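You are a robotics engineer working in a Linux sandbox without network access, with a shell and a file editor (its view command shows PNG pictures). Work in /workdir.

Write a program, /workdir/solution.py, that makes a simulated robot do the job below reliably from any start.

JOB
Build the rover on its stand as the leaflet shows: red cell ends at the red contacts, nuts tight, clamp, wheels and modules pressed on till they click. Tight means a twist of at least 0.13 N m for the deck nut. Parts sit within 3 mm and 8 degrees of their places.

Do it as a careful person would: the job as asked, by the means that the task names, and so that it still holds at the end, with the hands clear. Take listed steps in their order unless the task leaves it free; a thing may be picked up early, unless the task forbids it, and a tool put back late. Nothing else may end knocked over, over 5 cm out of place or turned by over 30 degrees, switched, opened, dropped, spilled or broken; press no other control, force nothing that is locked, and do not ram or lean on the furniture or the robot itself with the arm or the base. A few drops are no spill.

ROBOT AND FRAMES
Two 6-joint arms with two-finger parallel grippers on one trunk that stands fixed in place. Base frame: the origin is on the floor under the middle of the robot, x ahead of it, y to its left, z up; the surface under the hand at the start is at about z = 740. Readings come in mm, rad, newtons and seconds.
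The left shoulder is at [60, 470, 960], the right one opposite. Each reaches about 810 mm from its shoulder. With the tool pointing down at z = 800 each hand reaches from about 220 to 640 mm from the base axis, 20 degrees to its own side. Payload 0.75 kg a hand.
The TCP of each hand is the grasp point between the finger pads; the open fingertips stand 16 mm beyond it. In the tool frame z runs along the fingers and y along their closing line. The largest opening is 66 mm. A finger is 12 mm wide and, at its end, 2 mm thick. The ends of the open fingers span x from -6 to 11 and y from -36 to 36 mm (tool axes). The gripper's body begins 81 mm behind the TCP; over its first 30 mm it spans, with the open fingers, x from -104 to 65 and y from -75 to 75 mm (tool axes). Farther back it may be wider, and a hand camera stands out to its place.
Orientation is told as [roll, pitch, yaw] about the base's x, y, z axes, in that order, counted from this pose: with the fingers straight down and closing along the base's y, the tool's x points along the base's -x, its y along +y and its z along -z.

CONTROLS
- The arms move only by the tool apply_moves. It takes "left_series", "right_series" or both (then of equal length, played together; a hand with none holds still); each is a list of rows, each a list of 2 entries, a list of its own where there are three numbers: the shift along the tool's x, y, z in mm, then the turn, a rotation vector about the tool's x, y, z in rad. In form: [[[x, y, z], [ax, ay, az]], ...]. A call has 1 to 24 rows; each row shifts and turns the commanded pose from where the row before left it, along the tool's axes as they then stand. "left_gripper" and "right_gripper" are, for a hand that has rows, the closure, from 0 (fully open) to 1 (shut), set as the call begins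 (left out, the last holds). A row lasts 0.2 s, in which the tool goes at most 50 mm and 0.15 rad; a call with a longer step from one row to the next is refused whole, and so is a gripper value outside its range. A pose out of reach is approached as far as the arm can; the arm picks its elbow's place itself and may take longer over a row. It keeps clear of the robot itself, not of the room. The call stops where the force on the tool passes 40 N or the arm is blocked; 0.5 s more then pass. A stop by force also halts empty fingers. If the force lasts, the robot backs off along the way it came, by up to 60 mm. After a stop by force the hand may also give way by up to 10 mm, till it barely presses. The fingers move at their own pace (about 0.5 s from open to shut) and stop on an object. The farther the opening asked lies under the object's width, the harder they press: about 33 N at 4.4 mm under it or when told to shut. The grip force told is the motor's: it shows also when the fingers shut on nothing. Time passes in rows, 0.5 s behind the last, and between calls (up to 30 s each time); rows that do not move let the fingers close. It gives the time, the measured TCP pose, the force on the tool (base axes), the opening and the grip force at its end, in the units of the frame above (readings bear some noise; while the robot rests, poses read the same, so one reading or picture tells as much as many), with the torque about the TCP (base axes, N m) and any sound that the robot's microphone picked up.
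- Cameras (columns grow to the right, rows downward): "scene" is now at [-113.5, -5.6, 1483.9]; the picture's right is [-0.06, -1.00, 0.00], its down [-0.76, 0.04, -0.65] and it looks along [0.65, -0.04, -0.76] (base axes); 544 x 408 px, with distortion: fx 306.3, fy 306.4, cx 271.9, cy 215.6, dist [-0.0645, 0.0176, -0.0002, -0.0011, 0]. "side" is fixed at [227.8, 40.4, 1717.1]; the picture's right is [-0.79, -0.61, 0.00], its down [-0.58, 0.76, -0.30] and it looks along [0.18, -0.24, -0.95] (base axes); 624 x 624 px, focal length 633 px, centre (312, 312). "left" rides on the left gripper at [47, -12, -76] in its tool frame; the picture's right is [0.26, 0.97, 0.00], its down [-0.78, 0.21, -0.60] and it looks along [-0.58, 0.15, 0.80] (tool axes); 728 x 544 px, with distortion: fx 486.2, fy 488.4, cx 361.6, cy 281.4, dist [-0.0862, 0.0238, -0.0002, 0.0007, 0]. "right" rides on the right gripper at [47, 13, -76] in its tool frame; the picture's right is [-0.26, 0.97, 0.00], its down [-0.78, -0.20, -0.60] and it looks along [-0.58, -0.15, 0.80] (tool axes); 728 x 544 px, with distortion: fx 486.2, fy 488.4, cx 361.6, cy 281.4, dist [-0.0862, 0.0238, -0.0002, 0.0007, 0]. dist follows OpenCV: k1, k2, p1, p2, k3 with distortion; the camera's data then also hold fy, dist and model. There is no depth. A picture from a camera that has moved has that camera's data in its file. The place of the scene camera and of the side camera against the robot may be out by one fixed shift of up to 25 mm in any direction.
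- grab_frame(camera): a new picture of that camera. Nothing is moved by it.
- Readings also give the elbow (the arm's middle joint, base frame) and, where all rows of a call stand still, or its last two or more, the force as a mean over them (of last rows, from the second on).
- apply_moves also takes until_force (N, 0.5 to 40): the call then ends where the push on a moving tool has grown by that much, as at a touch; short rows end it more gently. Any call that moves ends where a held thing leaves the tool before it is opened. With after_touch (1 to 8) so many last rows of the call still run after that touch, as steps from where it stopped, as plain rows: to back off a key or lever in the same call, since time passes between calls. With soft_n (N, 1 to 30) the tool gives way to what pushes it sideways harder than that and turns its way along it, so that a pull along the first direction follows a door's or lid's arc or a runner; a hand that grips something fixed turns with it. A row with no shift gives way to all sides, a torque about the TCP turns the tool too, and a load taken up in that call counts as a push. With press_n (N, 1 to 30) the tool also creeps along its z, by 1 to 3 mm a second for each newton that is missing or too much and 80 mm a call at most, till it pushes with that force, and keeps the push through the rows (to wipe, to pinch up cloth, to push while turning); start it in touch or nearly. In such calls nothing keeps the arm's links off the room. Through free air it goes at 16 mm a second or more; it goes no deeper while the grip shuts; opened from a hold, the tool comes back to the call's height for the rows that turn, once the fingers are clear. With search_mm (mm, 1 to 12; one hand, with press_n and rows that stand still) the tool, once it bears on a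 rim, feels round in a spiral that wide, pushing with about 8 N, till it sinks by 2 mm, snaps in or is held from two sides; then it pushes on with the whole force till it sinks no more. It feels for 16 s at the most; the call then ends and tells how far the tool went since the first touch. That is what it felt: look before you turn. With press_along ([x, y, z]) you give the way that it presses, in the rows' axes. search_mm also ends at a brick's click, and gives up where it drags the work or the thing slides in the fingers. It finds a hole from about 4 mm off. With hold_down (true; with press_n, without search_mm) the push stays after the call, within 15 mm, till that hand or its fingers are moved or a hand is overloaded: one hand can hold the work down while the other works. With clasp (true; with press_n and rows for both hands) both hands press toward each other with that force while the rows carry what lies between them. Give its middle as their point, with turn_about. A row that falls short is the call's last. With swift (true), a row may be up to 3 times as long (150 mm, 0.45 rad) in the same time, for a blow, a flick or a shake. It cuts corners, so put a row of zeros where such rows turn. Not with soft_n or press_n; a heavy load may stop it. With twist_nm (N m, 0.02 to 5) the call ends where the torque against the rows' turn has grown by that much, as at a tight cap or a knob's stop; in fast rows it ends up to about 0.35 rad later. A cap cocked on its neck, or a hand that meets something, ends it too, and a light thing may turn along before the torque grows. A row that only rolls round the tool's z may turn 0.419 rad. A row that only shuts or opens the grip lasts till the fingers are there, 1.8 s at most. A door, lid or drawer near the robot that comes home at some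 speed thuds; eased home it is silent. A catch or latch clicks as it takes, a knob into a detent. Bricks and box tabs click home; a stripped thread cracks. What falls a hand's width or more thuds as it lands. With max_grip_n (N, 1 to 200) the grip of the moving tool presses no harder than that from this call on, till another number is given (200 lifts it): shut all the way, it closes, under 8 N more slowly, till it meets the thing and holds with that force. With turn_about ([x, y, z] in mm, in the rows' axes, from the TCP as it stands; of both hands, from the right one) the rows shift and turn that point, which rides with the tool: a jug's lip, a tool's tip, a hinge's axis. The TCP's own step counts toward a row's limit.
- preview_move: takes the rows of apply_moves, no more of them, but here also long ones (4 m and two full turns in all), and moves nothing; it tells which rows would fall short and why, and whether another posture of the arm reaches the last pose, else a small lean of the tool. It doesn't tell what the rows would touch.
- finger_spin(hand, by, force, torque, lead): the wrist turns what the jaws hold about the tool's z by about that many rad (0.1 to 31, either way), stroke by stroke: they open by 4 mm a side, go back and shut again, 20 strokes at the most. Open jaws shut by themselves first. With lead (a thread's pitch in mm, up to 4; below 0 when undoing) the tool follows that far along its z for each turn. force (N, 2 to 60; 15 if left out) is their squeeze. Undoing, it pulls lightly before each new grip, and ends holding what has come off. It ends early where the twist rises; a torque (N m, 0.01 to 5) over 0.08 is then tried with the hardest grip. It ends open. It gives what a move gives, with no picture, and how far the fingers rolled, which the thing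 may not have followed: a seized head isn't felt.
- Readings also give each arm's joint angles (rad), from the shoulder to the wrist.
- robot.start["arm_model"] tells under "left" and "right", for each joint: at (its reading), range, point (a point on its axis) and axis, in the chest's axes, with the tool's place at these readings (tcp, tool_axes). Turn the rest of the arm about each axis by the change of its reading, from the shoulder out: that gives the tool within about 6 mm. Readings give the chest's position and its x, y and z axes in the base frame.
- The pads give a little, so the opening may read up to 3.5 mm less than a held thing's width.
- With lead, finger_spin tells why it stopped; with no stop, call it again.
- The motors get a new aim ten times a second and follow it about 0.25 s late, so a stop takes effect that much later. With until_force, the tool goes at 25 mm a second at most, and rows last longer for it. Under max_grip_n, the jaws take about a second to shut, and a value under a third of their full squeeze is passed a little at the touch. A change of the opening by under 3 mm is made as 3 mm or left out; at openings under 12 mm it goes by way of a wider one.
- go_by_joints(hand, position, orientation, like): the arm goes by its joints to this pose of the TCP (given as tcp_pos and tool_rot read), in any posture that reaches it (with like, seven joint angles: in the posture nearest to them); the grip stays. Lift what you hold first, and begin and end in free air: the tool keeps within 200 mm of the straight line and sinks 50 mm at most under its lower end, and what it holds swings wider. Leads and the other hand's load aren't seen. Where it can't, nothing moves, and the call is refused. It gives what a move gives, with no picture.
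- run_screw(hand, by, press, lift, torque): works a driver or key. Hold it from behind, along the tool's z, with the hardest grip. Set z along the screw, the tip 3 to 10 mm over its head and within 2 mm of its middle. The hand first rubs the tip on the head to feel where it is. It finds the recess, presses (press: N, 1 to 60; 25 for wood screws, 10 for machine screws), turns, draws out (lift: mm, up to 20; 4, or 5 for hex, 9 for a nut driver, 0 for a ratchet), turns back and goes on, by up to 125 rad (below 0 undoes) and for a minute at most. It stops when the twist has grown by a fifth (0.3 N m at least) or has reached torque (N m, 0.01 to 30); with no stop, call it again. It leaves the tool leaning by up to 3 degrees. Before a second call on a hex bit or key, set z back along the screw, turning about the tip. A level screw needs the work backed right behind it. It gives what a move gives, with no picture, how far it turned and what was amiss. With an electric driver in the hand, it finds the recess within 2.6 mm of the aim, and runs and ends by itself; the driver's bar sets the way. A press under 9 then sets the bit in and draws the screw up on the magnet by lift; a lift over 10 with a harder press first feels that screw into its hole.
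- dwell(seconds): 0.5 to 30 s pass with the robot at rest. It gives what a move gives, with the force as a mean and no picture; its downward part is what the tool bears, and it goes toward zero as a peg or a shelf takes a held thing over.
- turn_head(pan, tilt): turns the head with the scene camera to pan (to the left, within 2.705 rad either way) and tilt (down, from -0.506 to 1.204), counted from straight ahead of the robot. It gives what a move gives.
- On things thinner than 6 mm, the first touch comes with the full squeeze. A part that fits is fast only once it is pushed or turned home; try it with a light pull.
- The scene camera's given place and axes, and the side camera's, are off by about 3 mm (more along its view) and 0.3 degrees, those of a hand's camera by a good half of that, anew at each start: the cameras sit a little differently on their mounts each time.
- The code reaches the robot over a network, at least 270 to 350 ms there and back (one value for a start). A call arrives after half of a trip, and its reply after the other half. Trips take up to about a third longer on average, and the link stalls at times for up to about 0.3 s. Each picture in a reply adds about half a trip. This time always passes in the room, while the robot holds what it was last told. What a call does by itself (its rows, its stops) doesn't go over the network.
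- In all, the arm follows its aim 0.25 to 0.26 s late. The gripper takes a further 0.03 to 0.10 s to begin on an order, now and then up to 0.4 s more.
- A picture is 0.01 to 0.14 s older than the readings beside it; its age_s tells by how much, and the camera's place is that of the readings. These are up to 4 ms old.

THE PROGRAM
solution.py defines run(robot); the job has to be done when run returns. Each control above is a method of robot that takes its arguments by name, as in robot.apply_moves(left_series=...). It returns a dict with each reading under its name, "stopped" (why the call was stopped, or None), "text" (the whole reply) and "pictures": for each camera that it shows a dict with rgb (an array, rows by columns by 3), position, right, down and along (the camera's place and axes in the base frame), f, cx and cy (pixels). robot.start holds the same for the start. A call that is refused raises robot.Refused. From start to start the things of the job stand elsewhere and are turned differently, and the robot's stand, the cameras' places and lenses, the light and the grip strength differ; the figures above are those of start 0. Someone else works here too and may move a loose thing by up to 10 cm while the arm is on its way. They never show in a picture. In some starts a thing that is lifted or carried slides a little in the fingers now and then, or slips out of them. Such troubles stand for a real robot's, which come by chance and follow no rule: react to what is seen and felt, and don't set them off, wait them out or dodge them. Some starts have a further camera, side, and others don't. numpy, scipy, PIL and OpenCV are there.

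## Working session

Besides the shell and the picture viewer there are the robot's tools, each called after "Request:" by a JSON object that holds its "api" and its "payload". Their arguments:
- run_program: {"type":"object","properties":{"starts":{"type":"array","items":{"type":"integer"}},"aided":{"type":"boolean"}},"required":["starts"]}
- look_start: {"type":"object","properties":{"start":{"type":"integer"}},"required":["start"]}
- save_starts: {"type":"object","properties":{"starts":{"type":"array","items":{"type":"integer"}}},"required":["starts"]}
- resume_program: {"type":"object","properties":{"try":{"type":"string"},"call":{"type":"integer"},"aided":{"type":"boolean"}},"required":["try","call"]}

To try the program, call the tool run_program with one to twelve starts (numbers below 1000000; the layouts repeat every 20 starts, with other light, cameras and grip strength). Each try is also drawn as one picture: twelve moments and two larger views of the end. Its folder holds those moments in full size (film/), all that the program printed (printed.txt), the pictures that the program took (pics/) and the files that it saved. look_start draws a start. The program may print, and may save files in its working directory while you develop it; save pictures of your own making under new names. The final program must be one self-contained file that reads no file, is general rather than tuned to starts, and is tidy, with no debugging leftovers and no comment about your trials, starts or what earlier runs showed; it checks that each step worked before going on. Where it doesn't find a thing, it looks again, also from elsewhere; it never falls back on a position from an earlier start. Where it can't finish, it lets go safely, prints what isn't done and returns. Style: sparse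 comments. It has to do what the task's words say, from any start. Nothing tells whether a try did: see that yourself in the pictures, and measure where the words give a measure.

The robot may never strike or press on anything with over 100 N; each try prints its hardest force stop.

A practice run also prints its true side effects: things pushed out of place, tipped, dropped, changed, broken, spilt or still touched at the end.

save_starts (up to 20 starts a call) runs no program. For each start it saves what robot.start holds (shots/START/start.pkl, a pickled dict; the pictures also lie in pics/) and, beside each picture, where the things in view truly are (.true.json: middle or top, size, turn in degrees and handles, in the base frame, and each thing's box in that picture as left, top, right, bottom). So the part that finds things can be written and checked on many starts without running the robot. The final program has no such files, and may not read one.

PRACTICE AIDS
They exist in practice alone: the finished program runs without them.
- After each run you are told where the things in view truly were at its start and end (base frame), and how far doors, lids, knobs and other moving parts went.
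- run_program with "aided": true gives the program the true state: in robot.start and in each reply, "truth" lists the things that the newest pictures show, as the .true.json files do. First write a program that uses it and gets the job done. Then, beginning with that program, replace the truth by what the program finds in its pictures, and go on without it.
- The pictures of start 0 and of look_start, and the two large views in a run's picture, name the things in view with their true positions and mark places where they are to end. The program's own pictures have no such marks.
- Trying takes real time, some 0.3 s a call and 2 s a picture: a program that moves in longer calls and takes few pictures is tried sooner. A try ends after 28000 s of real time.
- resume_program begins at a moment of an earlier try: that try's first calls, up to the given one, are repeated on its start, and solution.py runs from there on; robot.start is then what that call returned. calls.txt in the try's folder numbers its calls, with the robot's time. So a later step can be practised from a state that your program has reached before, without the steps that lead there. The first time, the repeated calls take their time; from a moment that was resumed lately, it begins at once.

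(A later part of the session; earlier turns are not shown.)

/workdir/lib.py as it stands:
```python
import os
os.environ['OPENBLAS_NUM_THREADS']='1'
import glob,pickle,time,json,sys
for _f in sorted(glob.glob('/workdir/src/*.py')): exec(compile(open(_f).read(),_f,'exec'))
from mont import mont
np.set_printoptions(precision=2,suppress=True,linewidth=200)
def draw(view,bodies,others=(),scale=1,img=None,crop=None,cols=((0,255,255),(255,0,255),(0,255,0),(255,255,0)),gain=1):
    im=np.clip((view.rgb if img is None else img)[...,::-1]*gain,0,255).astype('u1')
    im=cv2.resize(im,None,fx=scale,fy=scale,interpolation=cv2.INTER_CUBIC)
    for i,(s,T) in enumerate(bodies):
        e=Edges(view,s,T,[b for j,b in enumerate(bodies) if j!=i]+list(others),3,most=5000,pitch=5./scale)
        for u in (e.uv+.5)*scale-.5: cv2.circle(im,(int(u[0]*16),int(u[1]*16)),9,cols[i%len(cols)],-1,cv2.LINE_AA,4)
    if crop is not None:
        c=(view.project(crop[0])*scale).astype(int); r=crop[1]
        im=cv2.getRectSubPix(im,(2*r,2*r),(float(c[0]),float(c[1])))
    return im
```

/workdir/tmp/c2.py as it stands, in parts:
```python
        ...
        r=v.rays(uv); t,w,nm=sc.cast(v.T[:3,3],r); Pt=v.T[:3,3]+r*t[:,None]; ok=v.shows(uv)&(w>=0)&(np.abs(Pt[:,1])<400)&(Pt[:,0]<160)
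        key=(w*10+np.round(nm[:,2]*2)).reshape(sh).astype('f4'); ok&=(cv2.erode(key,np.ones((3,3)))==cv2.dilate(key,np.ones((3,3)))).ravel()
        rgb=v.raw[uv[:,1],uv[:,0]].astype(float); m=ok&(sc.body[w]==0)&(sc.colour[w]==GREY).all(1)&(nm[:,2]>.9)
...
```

```bash
cd /workdir && sed -i 's/key=(w\*10+np.round(nm\[:,2\]\*2))/key=(sc.colour[w]@[7,1300,50]+np.round(nm[:,2]*2))/' tmp/c2.py && ./py tmp/c2.py | cut -c1-200
```

```text
cell (160, 160, 155) side 6 [(112, 114, 115), (104, 106, 109)] [0.07 0.01 0.01]
cell (190, 45, 45) top 16 [(198, 62, 58), (204, 66, 62)] [0.12 0.11 0.02]
cell (220, 140, 45) top 23 [(223, 145, 60), (227, 154, 56)] [0.12 0.03 0.13]
clamp (205, 200, 190) side 17 [(88, 87, 84), (103, 102, 99)] [0.1  0.01 0.01]
clamp (205, 200, 190) top 65 [(227, 222, 208), (222, 222, 218)] [0.07 0.02 0.01]
controller (80, 80, 80) top 2 [(61, 63, 67)] [0.05 0.   0.  ]
controller (90, 50, 150) top 6 [(74, 51, 120), (95, 69, 141)] [0.09 0.04 0.07]
controller (160, 160, 155) top 6 [(55, 67, 72), (177, 173, 164)] [0.55 0.14 0.18]
deck (25, 35, 70) side 5 [(6, 21, 20), (14, 27, 23)] [0.17 0.07 0.1 ]
deck (48, 46, 46) top 1 [(20, 21, 18)] [0. 0. 0.]
deck (70, 135, 95) top 57 [(45, 100, 71), (63, 117, 82)] [0.18 0.12 0.05]
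deck (80, 80, 80) top 3 [(50, 51, 56), (66, 67, 70)] [0.14 0.01 0.02]
deck (205, 205, 200) top 6 [(164, 163, 162), (207, 203, 201)] [0.27 0.03 0.04]
driver (48, 46, 46) side 2 [(21, 21, 22), (16, 15, 15)] [0.09 0.02 0.  ]
driver (48, 46, 46) top 3 [(48, 45, 47), (46, 45, 46)] [0.02 0.03 0.01]
driver (190, 45, 45) top 12 [(170, 71, 71), (135, 63, 63)] [0.18 0.15 0.01]
motor (48, 46, 46) side 5 [(28, 28, 28), (27, 26, 26)] [0.18 0.02 0.02]
motor (48, 46, 46) top 1 [(64, 61, 62)] [0. 0. 0.]
motor (160, 160, 155) side 1 [(103, 103, 99)] [0. 0. 0.]
motor (160, 160, 155) top 28 [(222, 217, 212), (227, 230, 224)] [0.15 0.04 0.04]
motor (205, 205, 200) top 2 [(225, 224, 219)] [0.01 0.01 0.  ]
motor (215, 175, 45) side 36 [(105, 82, 31), (109, 86, 32)] [0.13 0.02 0.19]
motor (215, 175, 45) top 42 [(221, 183, 55), (223, 182, 55)] [0.11 0.02 0.16]
nut (48, 46, 46) side 9 [(23, 22, 22), (20, 20, 19)] [0.12 0.02 0.02]
nut (48, 46, 46) top 18 [(56, 54, 56), (54, 52, 54)] [0.12 0.01 0.02]
range (48, 46, 46) top 1 [(30, 29, 30)] [0. 0. 0.]
range (50, 90, 135) top 1 [(36, 61, 93)] [0. 0. 0.]
sounder (200, 165, 70) top 1 [(150, 120, 63)] [0. 0. 0.]
sounder (205, 200, 190) top 2 [(183, 176, 168)] [0.04 0.   0.01]
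spacer (28, 28, 30) top 2 [(70, 50, 13), (26, 18, 6)] [0.28 0.02 0.21]
spacer (160, 125, 55) side 13 [(110, 92, 55), (89, 75, 39)] [0.2  0.1  0.13]
spacer (160, 125, 55) top 3 [(193, 184, 165), (151, 120, 64)] [0.34 0.12 0.29]
station (28, 28, 30) side 27 [(11, 16, 27), (14, 18, 27)] [0.24 0.06 0.05]
station (28, 28, 30) top 11 [(61, 60, 62), (44, 42, 46)] [0.2  0.01 0.03]
station (55, 95, 165) side 192 [(22, 42, 72), (12, 32, 64)] [0.3  0.14 0.12]
station (55, 95, 165) top 677 [(58, 87, 136), (62, 90, 140)] [0.21 0.07 0.04]
station (150, 152, 156) top 137 [(145, 147, 150), (145, 147, 150)] [0.04 0.01 0.01]
station (160, 160, 155) side 50 [(105, 102, 93), (114, 110, 102)] [0.17 0.01 0.02]
station (160, 160, 155) top 10 [(225, 231, 234), (206, 216, 205)] [0.23 0.03 0.05]
station (190, 45, 45) side 28 [(53, 26, 45), (49, 19, 33)] [0.21 0.25 0.05]
station (190, 45, 45) top 9 [(175, 73, 71), (182, 62, 58)] [0.18 0.09 0.03]
table (70, 115, 90) top 63 [(82, 120, 102), (84, 123, 103)] [0.08 0.01 0.01]
wheel (48, 46, 46) side 13 [(22, 21, 20), (18, 18, 17)] [0.09 0.03 0.02]
wheel (48, 46, 46) top 15 [(52, 51, 50), (45, 42, 41)] [0.13 0.02 0.01]
wheel (150, 152, 156) side 20 [(119, 117, 112), (111, 110, 104)] [0.1  0.01 0.01]
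```

```bash
cd /workdir && cat tmp/k1.py | head -60; cat tmp/k2.py | head -50
```

```text
from models import *
SH={'left':np.array([60.,470,960]),'right':np.array([60.,-470,960])}
SG={'left':np.array([-1.,1,1,-1,1,-1]),'right':np.ones(6)}
def chain(h,q):
    A=rz(q[0]); B=A@ry(q[1]+q[2]); C=B@rz(q[3]); R=C@ry(q[4])@rz(q[5])
    e=SH[h]+A@ry(q[1])@[60,0,300.]; w=e+B[:,2]*300
    return pose(w+R[:,2]*199.7,R),np.array([SH[h],SH[h],e,w,w,w]),np.array([EZ,A[:,1],A[:,1],B[:,2],C[:,1],R[:,2]])
def ik(h,T):
    p,R=T[:3,3],T[:3,:3]
    w = p - R[:, 2] * 199.7 - SH[h]
    q1 = np.arctan2(w[1], w[0]); r = np.hypot(w[0], w[1]); d = np.linalg.norm(w); a = np.hypot(60, 300); o = np.arctan2(60, 300)
    e = np.arccos((d * d - a * a - 9e4) / (600 * a))
    q2 = np.arctan2(r, w[2]) - np.arctan2(300 * np.sin(e), a + 300 * np.cos(e)) - o; q3 = e + o
    M = (rz(q1) @ ry(q2 + q3)).T @ R
    return np.array([q1, q2, q3, np.arctan2(M[1, 2], M[0, 2]), np.arccos(M[2, 2]), np.arctan2(M[2, 1], -M[2, 0])])
def data(run,h):
    V=[v for v in views((run,),'ba') if v.h==h]
    log=pickle.load(open(f'runs/{run}/log.pkl','rb')); Q=[];last=None;prev=[]
    for l in log:
        if l['h']!=h: continue
        q=np.array(l['r'][h+'_joint angles'])[[0,1,3,4,5,6]]*SG[h]
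        if l['kind']=='move': dq=q-last if last is not None else q*0; last=q
        elif l['tag']=='': prev.append(dq)
    out=[]
    for v,dq in zip(V,prev):
        q=ik(h,v.tool); T,pt,ax=chain(h,q)
        true=shifted(v.T,v.o)@inv(inv(v.tool)@v.read)
        e=change(T,true); J=adjoint(inv(T))@np.c_[np.cross(pt,ax),ax].T
        com=[(pt[1]+pt[2])/2,(pt[2]+pt[3])/2,T[:3,3]-T[:3,2]*110]; ms=[.8,.6,.9]
        tau=np.array([sum(m*9.81*np.cross(c-pt[j],-EZ)@ax[j] for c,m in list(zip(com,ms))[[0,0,1,2,2,2][j]:]) for j in range(6)])/1e3
        out.append(P(q=q,T=T,e=e,J=J,tau=tau,dq=dq,v=v,pt=pt,ax=ax))
    return out
W=np.array([1,1,1,150,150,150])
def fit(D,feats,show=True):
    X=[];sd=[]
    for d in D:
        cols=[f(d) for f,s in feats.values()]; X.append(np.hstack(cols)*W[:,None])
    sd=np.concatenate([np.ones(c.shape[1])*s for c,(f,s) in zip(cols,feats.values())])
    X=np.array(X); Y=np.array([d.e*W for d in D]); A=X.reshape(-1,X.shape[2]); n=.5
    H=A.T@A/n**2+np.diag(1/sd**2); b=np.linalg.solve(H,A.T@Y.ravel()/n**2); r=Y-X@b
    loo=np.array([np.linalg.solve(np.eye(6)-x@np.linalg.solve(H,x.T)/n**2,ri) for x,ri in zip(X,r)])
    print('  res',r.std(0),'loo',loo.std(0)); i=0
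    if show:
        for k,c in zip(feats,cols):
            m=c.shape[1]; print('    ',k,b[i:i+m]*np.where(sd[i:i+m]<.5,1e3,1)); i+=m
    return r
F=dict(base=(lambda d:adjoint(inv(d.T))@adjoint(pose([410,0,748])),np.array([8,8,8,.01,.01,.02])),mount=(lambda d:np.eye(6),np.array([2,2,2,.01,.01,.01])),off=(lambda d:d.J,.04))
if __name__=='__main__':
  for run in ('005_start3','005_start9'):
    for h in SH:
        D=data(run,h); print(run,h,'raw',np.mean([d.e*W for d in D],0),np.std([d.e*W for d in D],0))
        fit(D,F,False)
        fit(D,dict(F,tau=(lambda d:d.J*d.tau,.02)),False)
        fit(D,dict(F,tau=(lambda d:d.J*d.tau,.02),st=(lambda d:d.J*np.tanh(d.tau/.05),.01)),False)
        fit(D,dict(F,tau=(lambda d:d.J*d.tau,.02),st=(lambda d:d.J*np.tanh(d.tau/.05),.01),dq=(lambda d:d.J*np.tanh(d.dq/.01),.01)),False)
        fit(D,dict(F,tau=(lambda d:d.J*d.tau,.02),st=(lambda d:d.J*np.tanh(d.tau/.05),.01),dq=(lambda d:d.J*np.tanh(d.dq/.01),.01),gain=(lambda d:d.J*(d.q-[0,.8,1,0,1.3,0]),.01)))
import sys; sys.path.insert(0,'tmp')
from k1 import *
ims=[]; cal={}
for run in ('005_start3','005_start9'):
    for h in SH:
        D=data(run,h)
        feats=dict(F,tau=(lambda d:d.J*d.tau,.002),gain=(lambda d:d.J*(d.q-[0,.8,1,0,1.3,0]),.002)); feats['mount']=(lambda d:adjoint(inv(d.v.tool)@d.v.read),np.array([1.5,1.5,2,.003,.003,.003]))
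        X=[];
        for d in D:
            cols=[f(d) for f,s in feats.values()]; X.append(np.hstack(cols)*W[:,None])
        sd=np.concatenate([np.ones(c.shape[1])*s for c,(f,s) in zip(cols,feats.values())]); A=np.vstack(X); Y=np.concatenate([d.e*W for d in D])
        H=A.T@A/.04+np.diag(1/sd**2); b=np.linalg.solve(H,A.T@Y/.04); print(b[6:12]*[1,1,1,1e3,1e3,1e3],np.sqrt(np.diag(np.linalg.inv(H)))[6:12]*[1,1,1,1e3,1e3,1e3],b[12:18]*1e3)
        G=[v for v in load(run,(0,0,0),('grip',)) if v.h==h]
        for k,v in enumerate(G):
            v.T=inv(v.tool)@v.read@step(b[6:12]); w=v.r[h+'_gripper_width']
            if k not in (0,2): continue
            im=cv2.resize(np.clip(255*(v.raw[...,::-1]/255.)**.55,0,255).astype('u1'),None,fx=4,fy=4,interpolation=cv2.INTER_CUBIC)
            for s in (-1,1):
                pts=[(x,s*(w/2+y),16) for x,y in ((-6,0),(6,0),(6,2),(-6,2))]
                for u in v.project(np.array(pts)): cv2.circle(im,tuple(((u+.5)*4-.5).round().astype(int)),3,(0,0,255),-1)
                if k==2 or s==1:
                    c=v.project(np.array([0,s*w/2,14]))*4; ims.append(cv2.getRectSubPix(im,(400,400),tuple(map(float,c))))
        cal[run,h]=b
pickle.dump(cal,open('tmp/cal.pkl','wb'))
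mont(ims,'tmp/m.png',3*2//2,.8)
```

```bash
cd /workdir && ls && wc -l src/*.py
```

```text
ba.py
build.py
exp
lib.py
models.py
mont.py
parts.py
pics
py
runs
shots
solution.py
src
start0
tmp
  125 src/a_geom.py
  141 src/b_shape.py
  180 src/c_vision.py
  220 src/d_arm.py
  153 src/e_kit.py
  819 total
```

```bash
cd /workdir && cat src/a_geom.py src/b_shape.py
```

```text
"""Builds the rover kit on its stand.

The station and the parts are described by boxes and cylinders. Their edges are fitted to the hand
cameras' pictures, which gives the true pose of the hand and of every part in the station's frame.
Lengths are in mm, angles in rad.
"""
import itertools
from functools import lru_cache

import cv2
import numpy as np
from scipy.spatial.transform import Rotation

cv2.setNumThreads(1)
PI = np.pi
EX, EY, EZ = np.eye(3)
DOWN = np.diag([-1., 1., -1.])


class Trouble(Exception):
    """A step did not work out."""


class Stopped(Trouble):
    """The robot ended a move by itself."""


# ---------------------------------------------------------------- geometry

def rx(a):
    c, s = np.cos(a), np.sin(a)
    return np.array([[1, 0, 0], [0, c, -s], [0, s, c]])


def ry(a):
    c, s = np.cos(a), np.sin(a)
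    return np.array([[c, 0, s], [0, 1, 0], [-s, 0, c]])


def rz(a):
    c, s = np.cos(a), np.sin(a)
    return np.array([[c, -s, 0], [s, c, 0], [0, 0, 1]])


def pose(p=(0, 0, 0), R=None):
    T = np.eye(4)
    T[:3, 3] = p
    if R is not None:
        T[:3, :3] = R
    return T


def inv(T):
    return pose(-T[:3, :3].T @ T[:3, 3], T[:3, :3].T)


def apply(T, P):
    return np.asarray(P, float) @ T[:3, :3].T + T[:3, 3]


def shifted(T, d):
    return pose(T[:3, 3] + d, T[:3, :3])


def norm(v):
    return np.linalg.norm(v, axis=-1)


def unit(v):
    return v / np.maximum(norm(v), 1e-9)[..., None]


def wrap(a, period=2 * PI):
    return (a + period / 2) % period - period / 2


def rotation(v):
    return cv2.Rodrigues(np.asarray(v, float))[0]


def rotvec(R):
    return Rotation.from_matrix(R).as_rotvec()


def step(d):
    """Pose of a small motion [shift, rotation vector]."""
    return pose(d[:3], rotation(d[3:]))


def change(A, B):
    """The motion, in A's axes, that takes A to B."""
    D = inv(A) @ B
    return np.r_[D[:3, 3], rotvec(D[:3, :3])]


def blend(A, B, f):
    return A @ step(change(A, B) * f)


def adjoint(T):
    """Carries a small motion from T's own axes to those that T is given in."""
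    R = T[:3, :3]
    return np.block([[R, np.cross(T[:3, 3], R.T).T], [np.zeros((3, 3)), R]])


def spread(shift, turn):
    return np.diag(np.r_[np.ones(3) * shift, np.ones(3) * turn] ** 2)


def heading(v):
    return np.arctan2(v[1], v[0])


def angle(a, b):
    return np.arccos(np.clip(unit(np.asarray(a, float)) @ unit(np.asarray(b, float)), -1, 1))


def swing(a, b):
    """The least rotation that takes direction a to direction b."""
    axis = np.cross(a, b)
    if norm(axis) < 1e-6:
        axis = np.cross(a, EX if abs(a[0]) < .9 else EY)
    return rotation(unit(axis) * angle(a, b))


# ---------------------------------------------------------------- shapes

BOX, ROD, LINE = range(3)
AXES = {'x': ry(PI / 2), 'y': rx(-PI / 2), 'z': np.eye(3)}


def box(x, y, z, colour, turn=0.):
    lo, hi = np.sort([x, y, z], axis=1).T
    return [(BOX, (lo + hi) / 2, rz(turn), (hi - lo) / 2, colour)]


def rod(at, span, radius, colour, axis='z'):
    """A cylinder along an axis; `at` holds its two other coordinates."""
    centre = np.insert(np.array(at, float), 'xyz'.index(axis), np.mean(span))
    return [(ROD, centre, AXES[axis], np.array([radius, radius, abs(span[1] - span[0]) / 2]), colour)]


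def plate(x, y, z, r, colour):
    inner_x, inner_y = (x[0] + r, x[1] - r), (y[0] + r, y[1] - r)
    corners = [rod(at, z, r, colour)[0] for at in itertools.product(inner_x, inner_y)]
    return box(inner_x, y, z, colour) + box(x, inner_y, z, colour) + corners


def line(a, b, z, colour):
    a, b = np.array([*a, z], float), np.array([*b, z], float)
    return [(LINE, (a + b) / 2, rz(heading(b - a)), np.array([norm(b - a) / 2, 0, 0]), colour)]


def outline(x, y, colour, corner=6):
    return sum([line((u, y[0] + corner), (u, y[1] - corner), 0, colour) for u in x]
               + [line((x[0] + corner, v), (x[1] - corner, v), 0, colour) for v in y], [])


class Shape:
    """A union of solids, with points sampled along their edges. Blunt solids have no edges to go by."""
    PITCH = 1.2

    def __init__(self, solids, blunt=()):
        self.kind, self.centre, self.axes, self.half, self.colour = (np.array(c) for c in zip(*solids, *blunt))
        self.sharp = np.arange(len(self.kind)) < len(solids)
        rows = [np.c_[np.full(len(e), i), np.arange(len(e)), e]
                for i in range(len(solids)) for e in self._edges(self.kind[i], self.half[i])]
        rows = np.vstack(rows)
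        self.owner, self.rank = rows[:, 0].astype(int), rows[:, 1].astype(int)
        axes = self.axes[self.owner]
        self.points = self.centre[self.owner] + np.einsum('nij,nj->ni', axes, rows[:, 2:5])
        self.along, self.face_a, self.face_b = (np.einsum('nij,nj->ni', axes, rows[:, k:k + 3]) for k in (5, 8, 11))

    def _run(self, half):
        n = int((2 * half - .8) / self.PITCH)
        return (np.arange(n) - (n - 1) / 2) * self.PITCH

    def _edges(self, kind, h):
        def pack(*columns):
            return np.hstack(np.broadcast_arrays(*columns))
        eye = np.eye(3)
        if kind == LINE:
            yield pack(np.outer(self._run(h[0]), EX), EX, EZ, EZ)
        elif kind == BOX:
            for k, a, b in itertools.product(range(3), (-1, 1), (-1, 1)):
                u, v = a * eye[k - 1], b * eye[k - 2]
                if h[k] > 1.1:
                    yield pack(np.outer(self._run(h[k]), eye[k]) + (u + v) * h, eye[k], u, v)
        else:
            t = np.linspace(0, 2 * PI, max(12, int(2 * PI * h[0] / self.PITCH)), endpoint=False)
            out = np.c_[np.cos(t), np.sin(t), 0 * t]
            for end in (-1, 1) if h[2] > .1 else (1,):
                yield pack(out * h[0] + end * h[2] * EZ, np.cross(EZ, out), out, end * EZ)

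    def edges(self, eye):
        """Points, tangents, owners and ranks of the edges that face an eye."""
        to_eye = eye - self.points
        keep = ((to_eye * self.face_a).sum(1) > 0) | ((to_eye * self.face_b).sum(1) > 0)
        found = [(self.points[keep], self.along[keep], self.owner[keep], self.rank[keep])]
        for i in np.flatnonzero(self.sharp & (self.kind == ROD) & (self.half[:, 2] > 1.1)):
            e, r = (eye - self.centre[i]) @ self.axes[i], self.half[i, 0]
            if norm(e[:2]) > 1.5 * r:
                run = self._run(self.half[i, 2])
                for side in (-1, 1):
                    t = heading(e) + side * np.arccos(r / norm(e[:2]))
                    P = (np.outer(run, EZ) + [r * np.cos(t), r * np.sin(t), 0]) @ self.axes[i].T + self.centre[i]
                    found.append((P, np.tile(self.axes[i][:, 2], (len(P), 1)), np.full(len(P), i), np.arange(len(P))))
        return [np.concatenate(c) for c in zip(*found)]


class Scene:
    """Placed shapes, for casting rays and measuring clearances."""

    def __init__(self, bodies):
        columns = []
        for n, (shape, T) in enumerate(bodies):
            k = shape.kind != LINE
            columns.append((shape.kind[k], apply(T, shape.centre[k]), T[:3, :3] @ shape.axes[k], shape.half[k],
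                            shape.colour[k], np.full(k.sum(), n), np.flatnonzero(k)))
        self.kind, self.centre, self.axes, self.half, self.colour, self.body, self.index = (
            np.concatenate(c) for c in zip(*columns))
        self.radius = norm(self.half)

    def cast(self, eye, rays):
        """Range, solid (-1: none) and surface normal of the first hit of unit rays."""
        to = self.centre - eye
        ray, solid = np.nonzero(rays @ to.T > np.where(norm(to) > self.radius, np.sqrt(
            np.maximum((to ** 2).sum(1) - self.radius ** 2, 0)), -1e9))
        o = np.einsum('nji,nj->ni', self.axes, -to)[solid]
        d = np.einsum('nji,nj->ni', self.axes[solid], rays[ray])
        d[np.abs(d) < 1e-9] = 1e-9
        h, round_ = self.half[solid], self.kind[solid] == ROD
        near, far = -o / d - h / np.abs(d), -o / d + h / np.abs(d)
        a, b = d[:, 0] ** 2 + d[:, 1] ** 2, o[:, 0] * d[:, 0] + o[:, 1] * d[:, 1]
        root = b * b - a * (o[:, 0] ** 2 + o[:, 1] ** 2 - h[:, 0] ** 2)
        root = np.sign(root) * np.sqrt(np.abs(root))
        near[round_, :2], far[round_, :2] = ((-b - root) / a)[round_, None], ((-b + root) / a)[round_, None]
        t = near.max(1)
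        hits = np.flatnonzero((t < far.min(1)) & (t > 0))
        hits = hits[np.argsort(-t[hits])]
        first = np.full(len(rays), -1)
        first[ray[hits]] = hits
        met = first >= 0
        k = first[met]
        face = near[k].argmax(1)
        n = -np.eye(3)[face] * np.sign(d[k])
        wall = round_[k] & (face < 2)
        n[wall] = unit((o[k] + d[k] * t[k, None]) * [1, 1, 0])[wall]
        reach, which, normal = np.full(len(rays), 1e4), np.full(len(rays), -1), np.tile(EZ, (len(rays), 1))
        reach[met], which[met], normal[met] = t[k], solid[k], np.einsum('nij,nj->ni', self.axes[solid[k]], n)
        return reach, which, normal

    def distance(self, P, limit=30.):
        """Distance of each point from the nearest solid (negative inside), up to a limit."""
        gap = (P ** 2).sum(1)[:, None] - 2 * P @ self.centre.T + (self.centre ** 2).sum(1)
        point, solid = np.nonzero(gap < (self.radius + limit) ** 2)
        q = np.einsum('nji,nj->ni', self.axes[solid], P[point] - self.centre[solid])
        round_ = self.kind[solid] == ROD
        q[round_, 0] = norm(q[round_, :2])
        q = np.abs(q) - self.half[solid]
        q[round_, 1] = -1e3
        out = np.full(len(P), float(limit))
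        np.minimum.at(out, point, norm(np.maximum(q, 0)) + np.minimum(q.max(1), 0))
        return out
```

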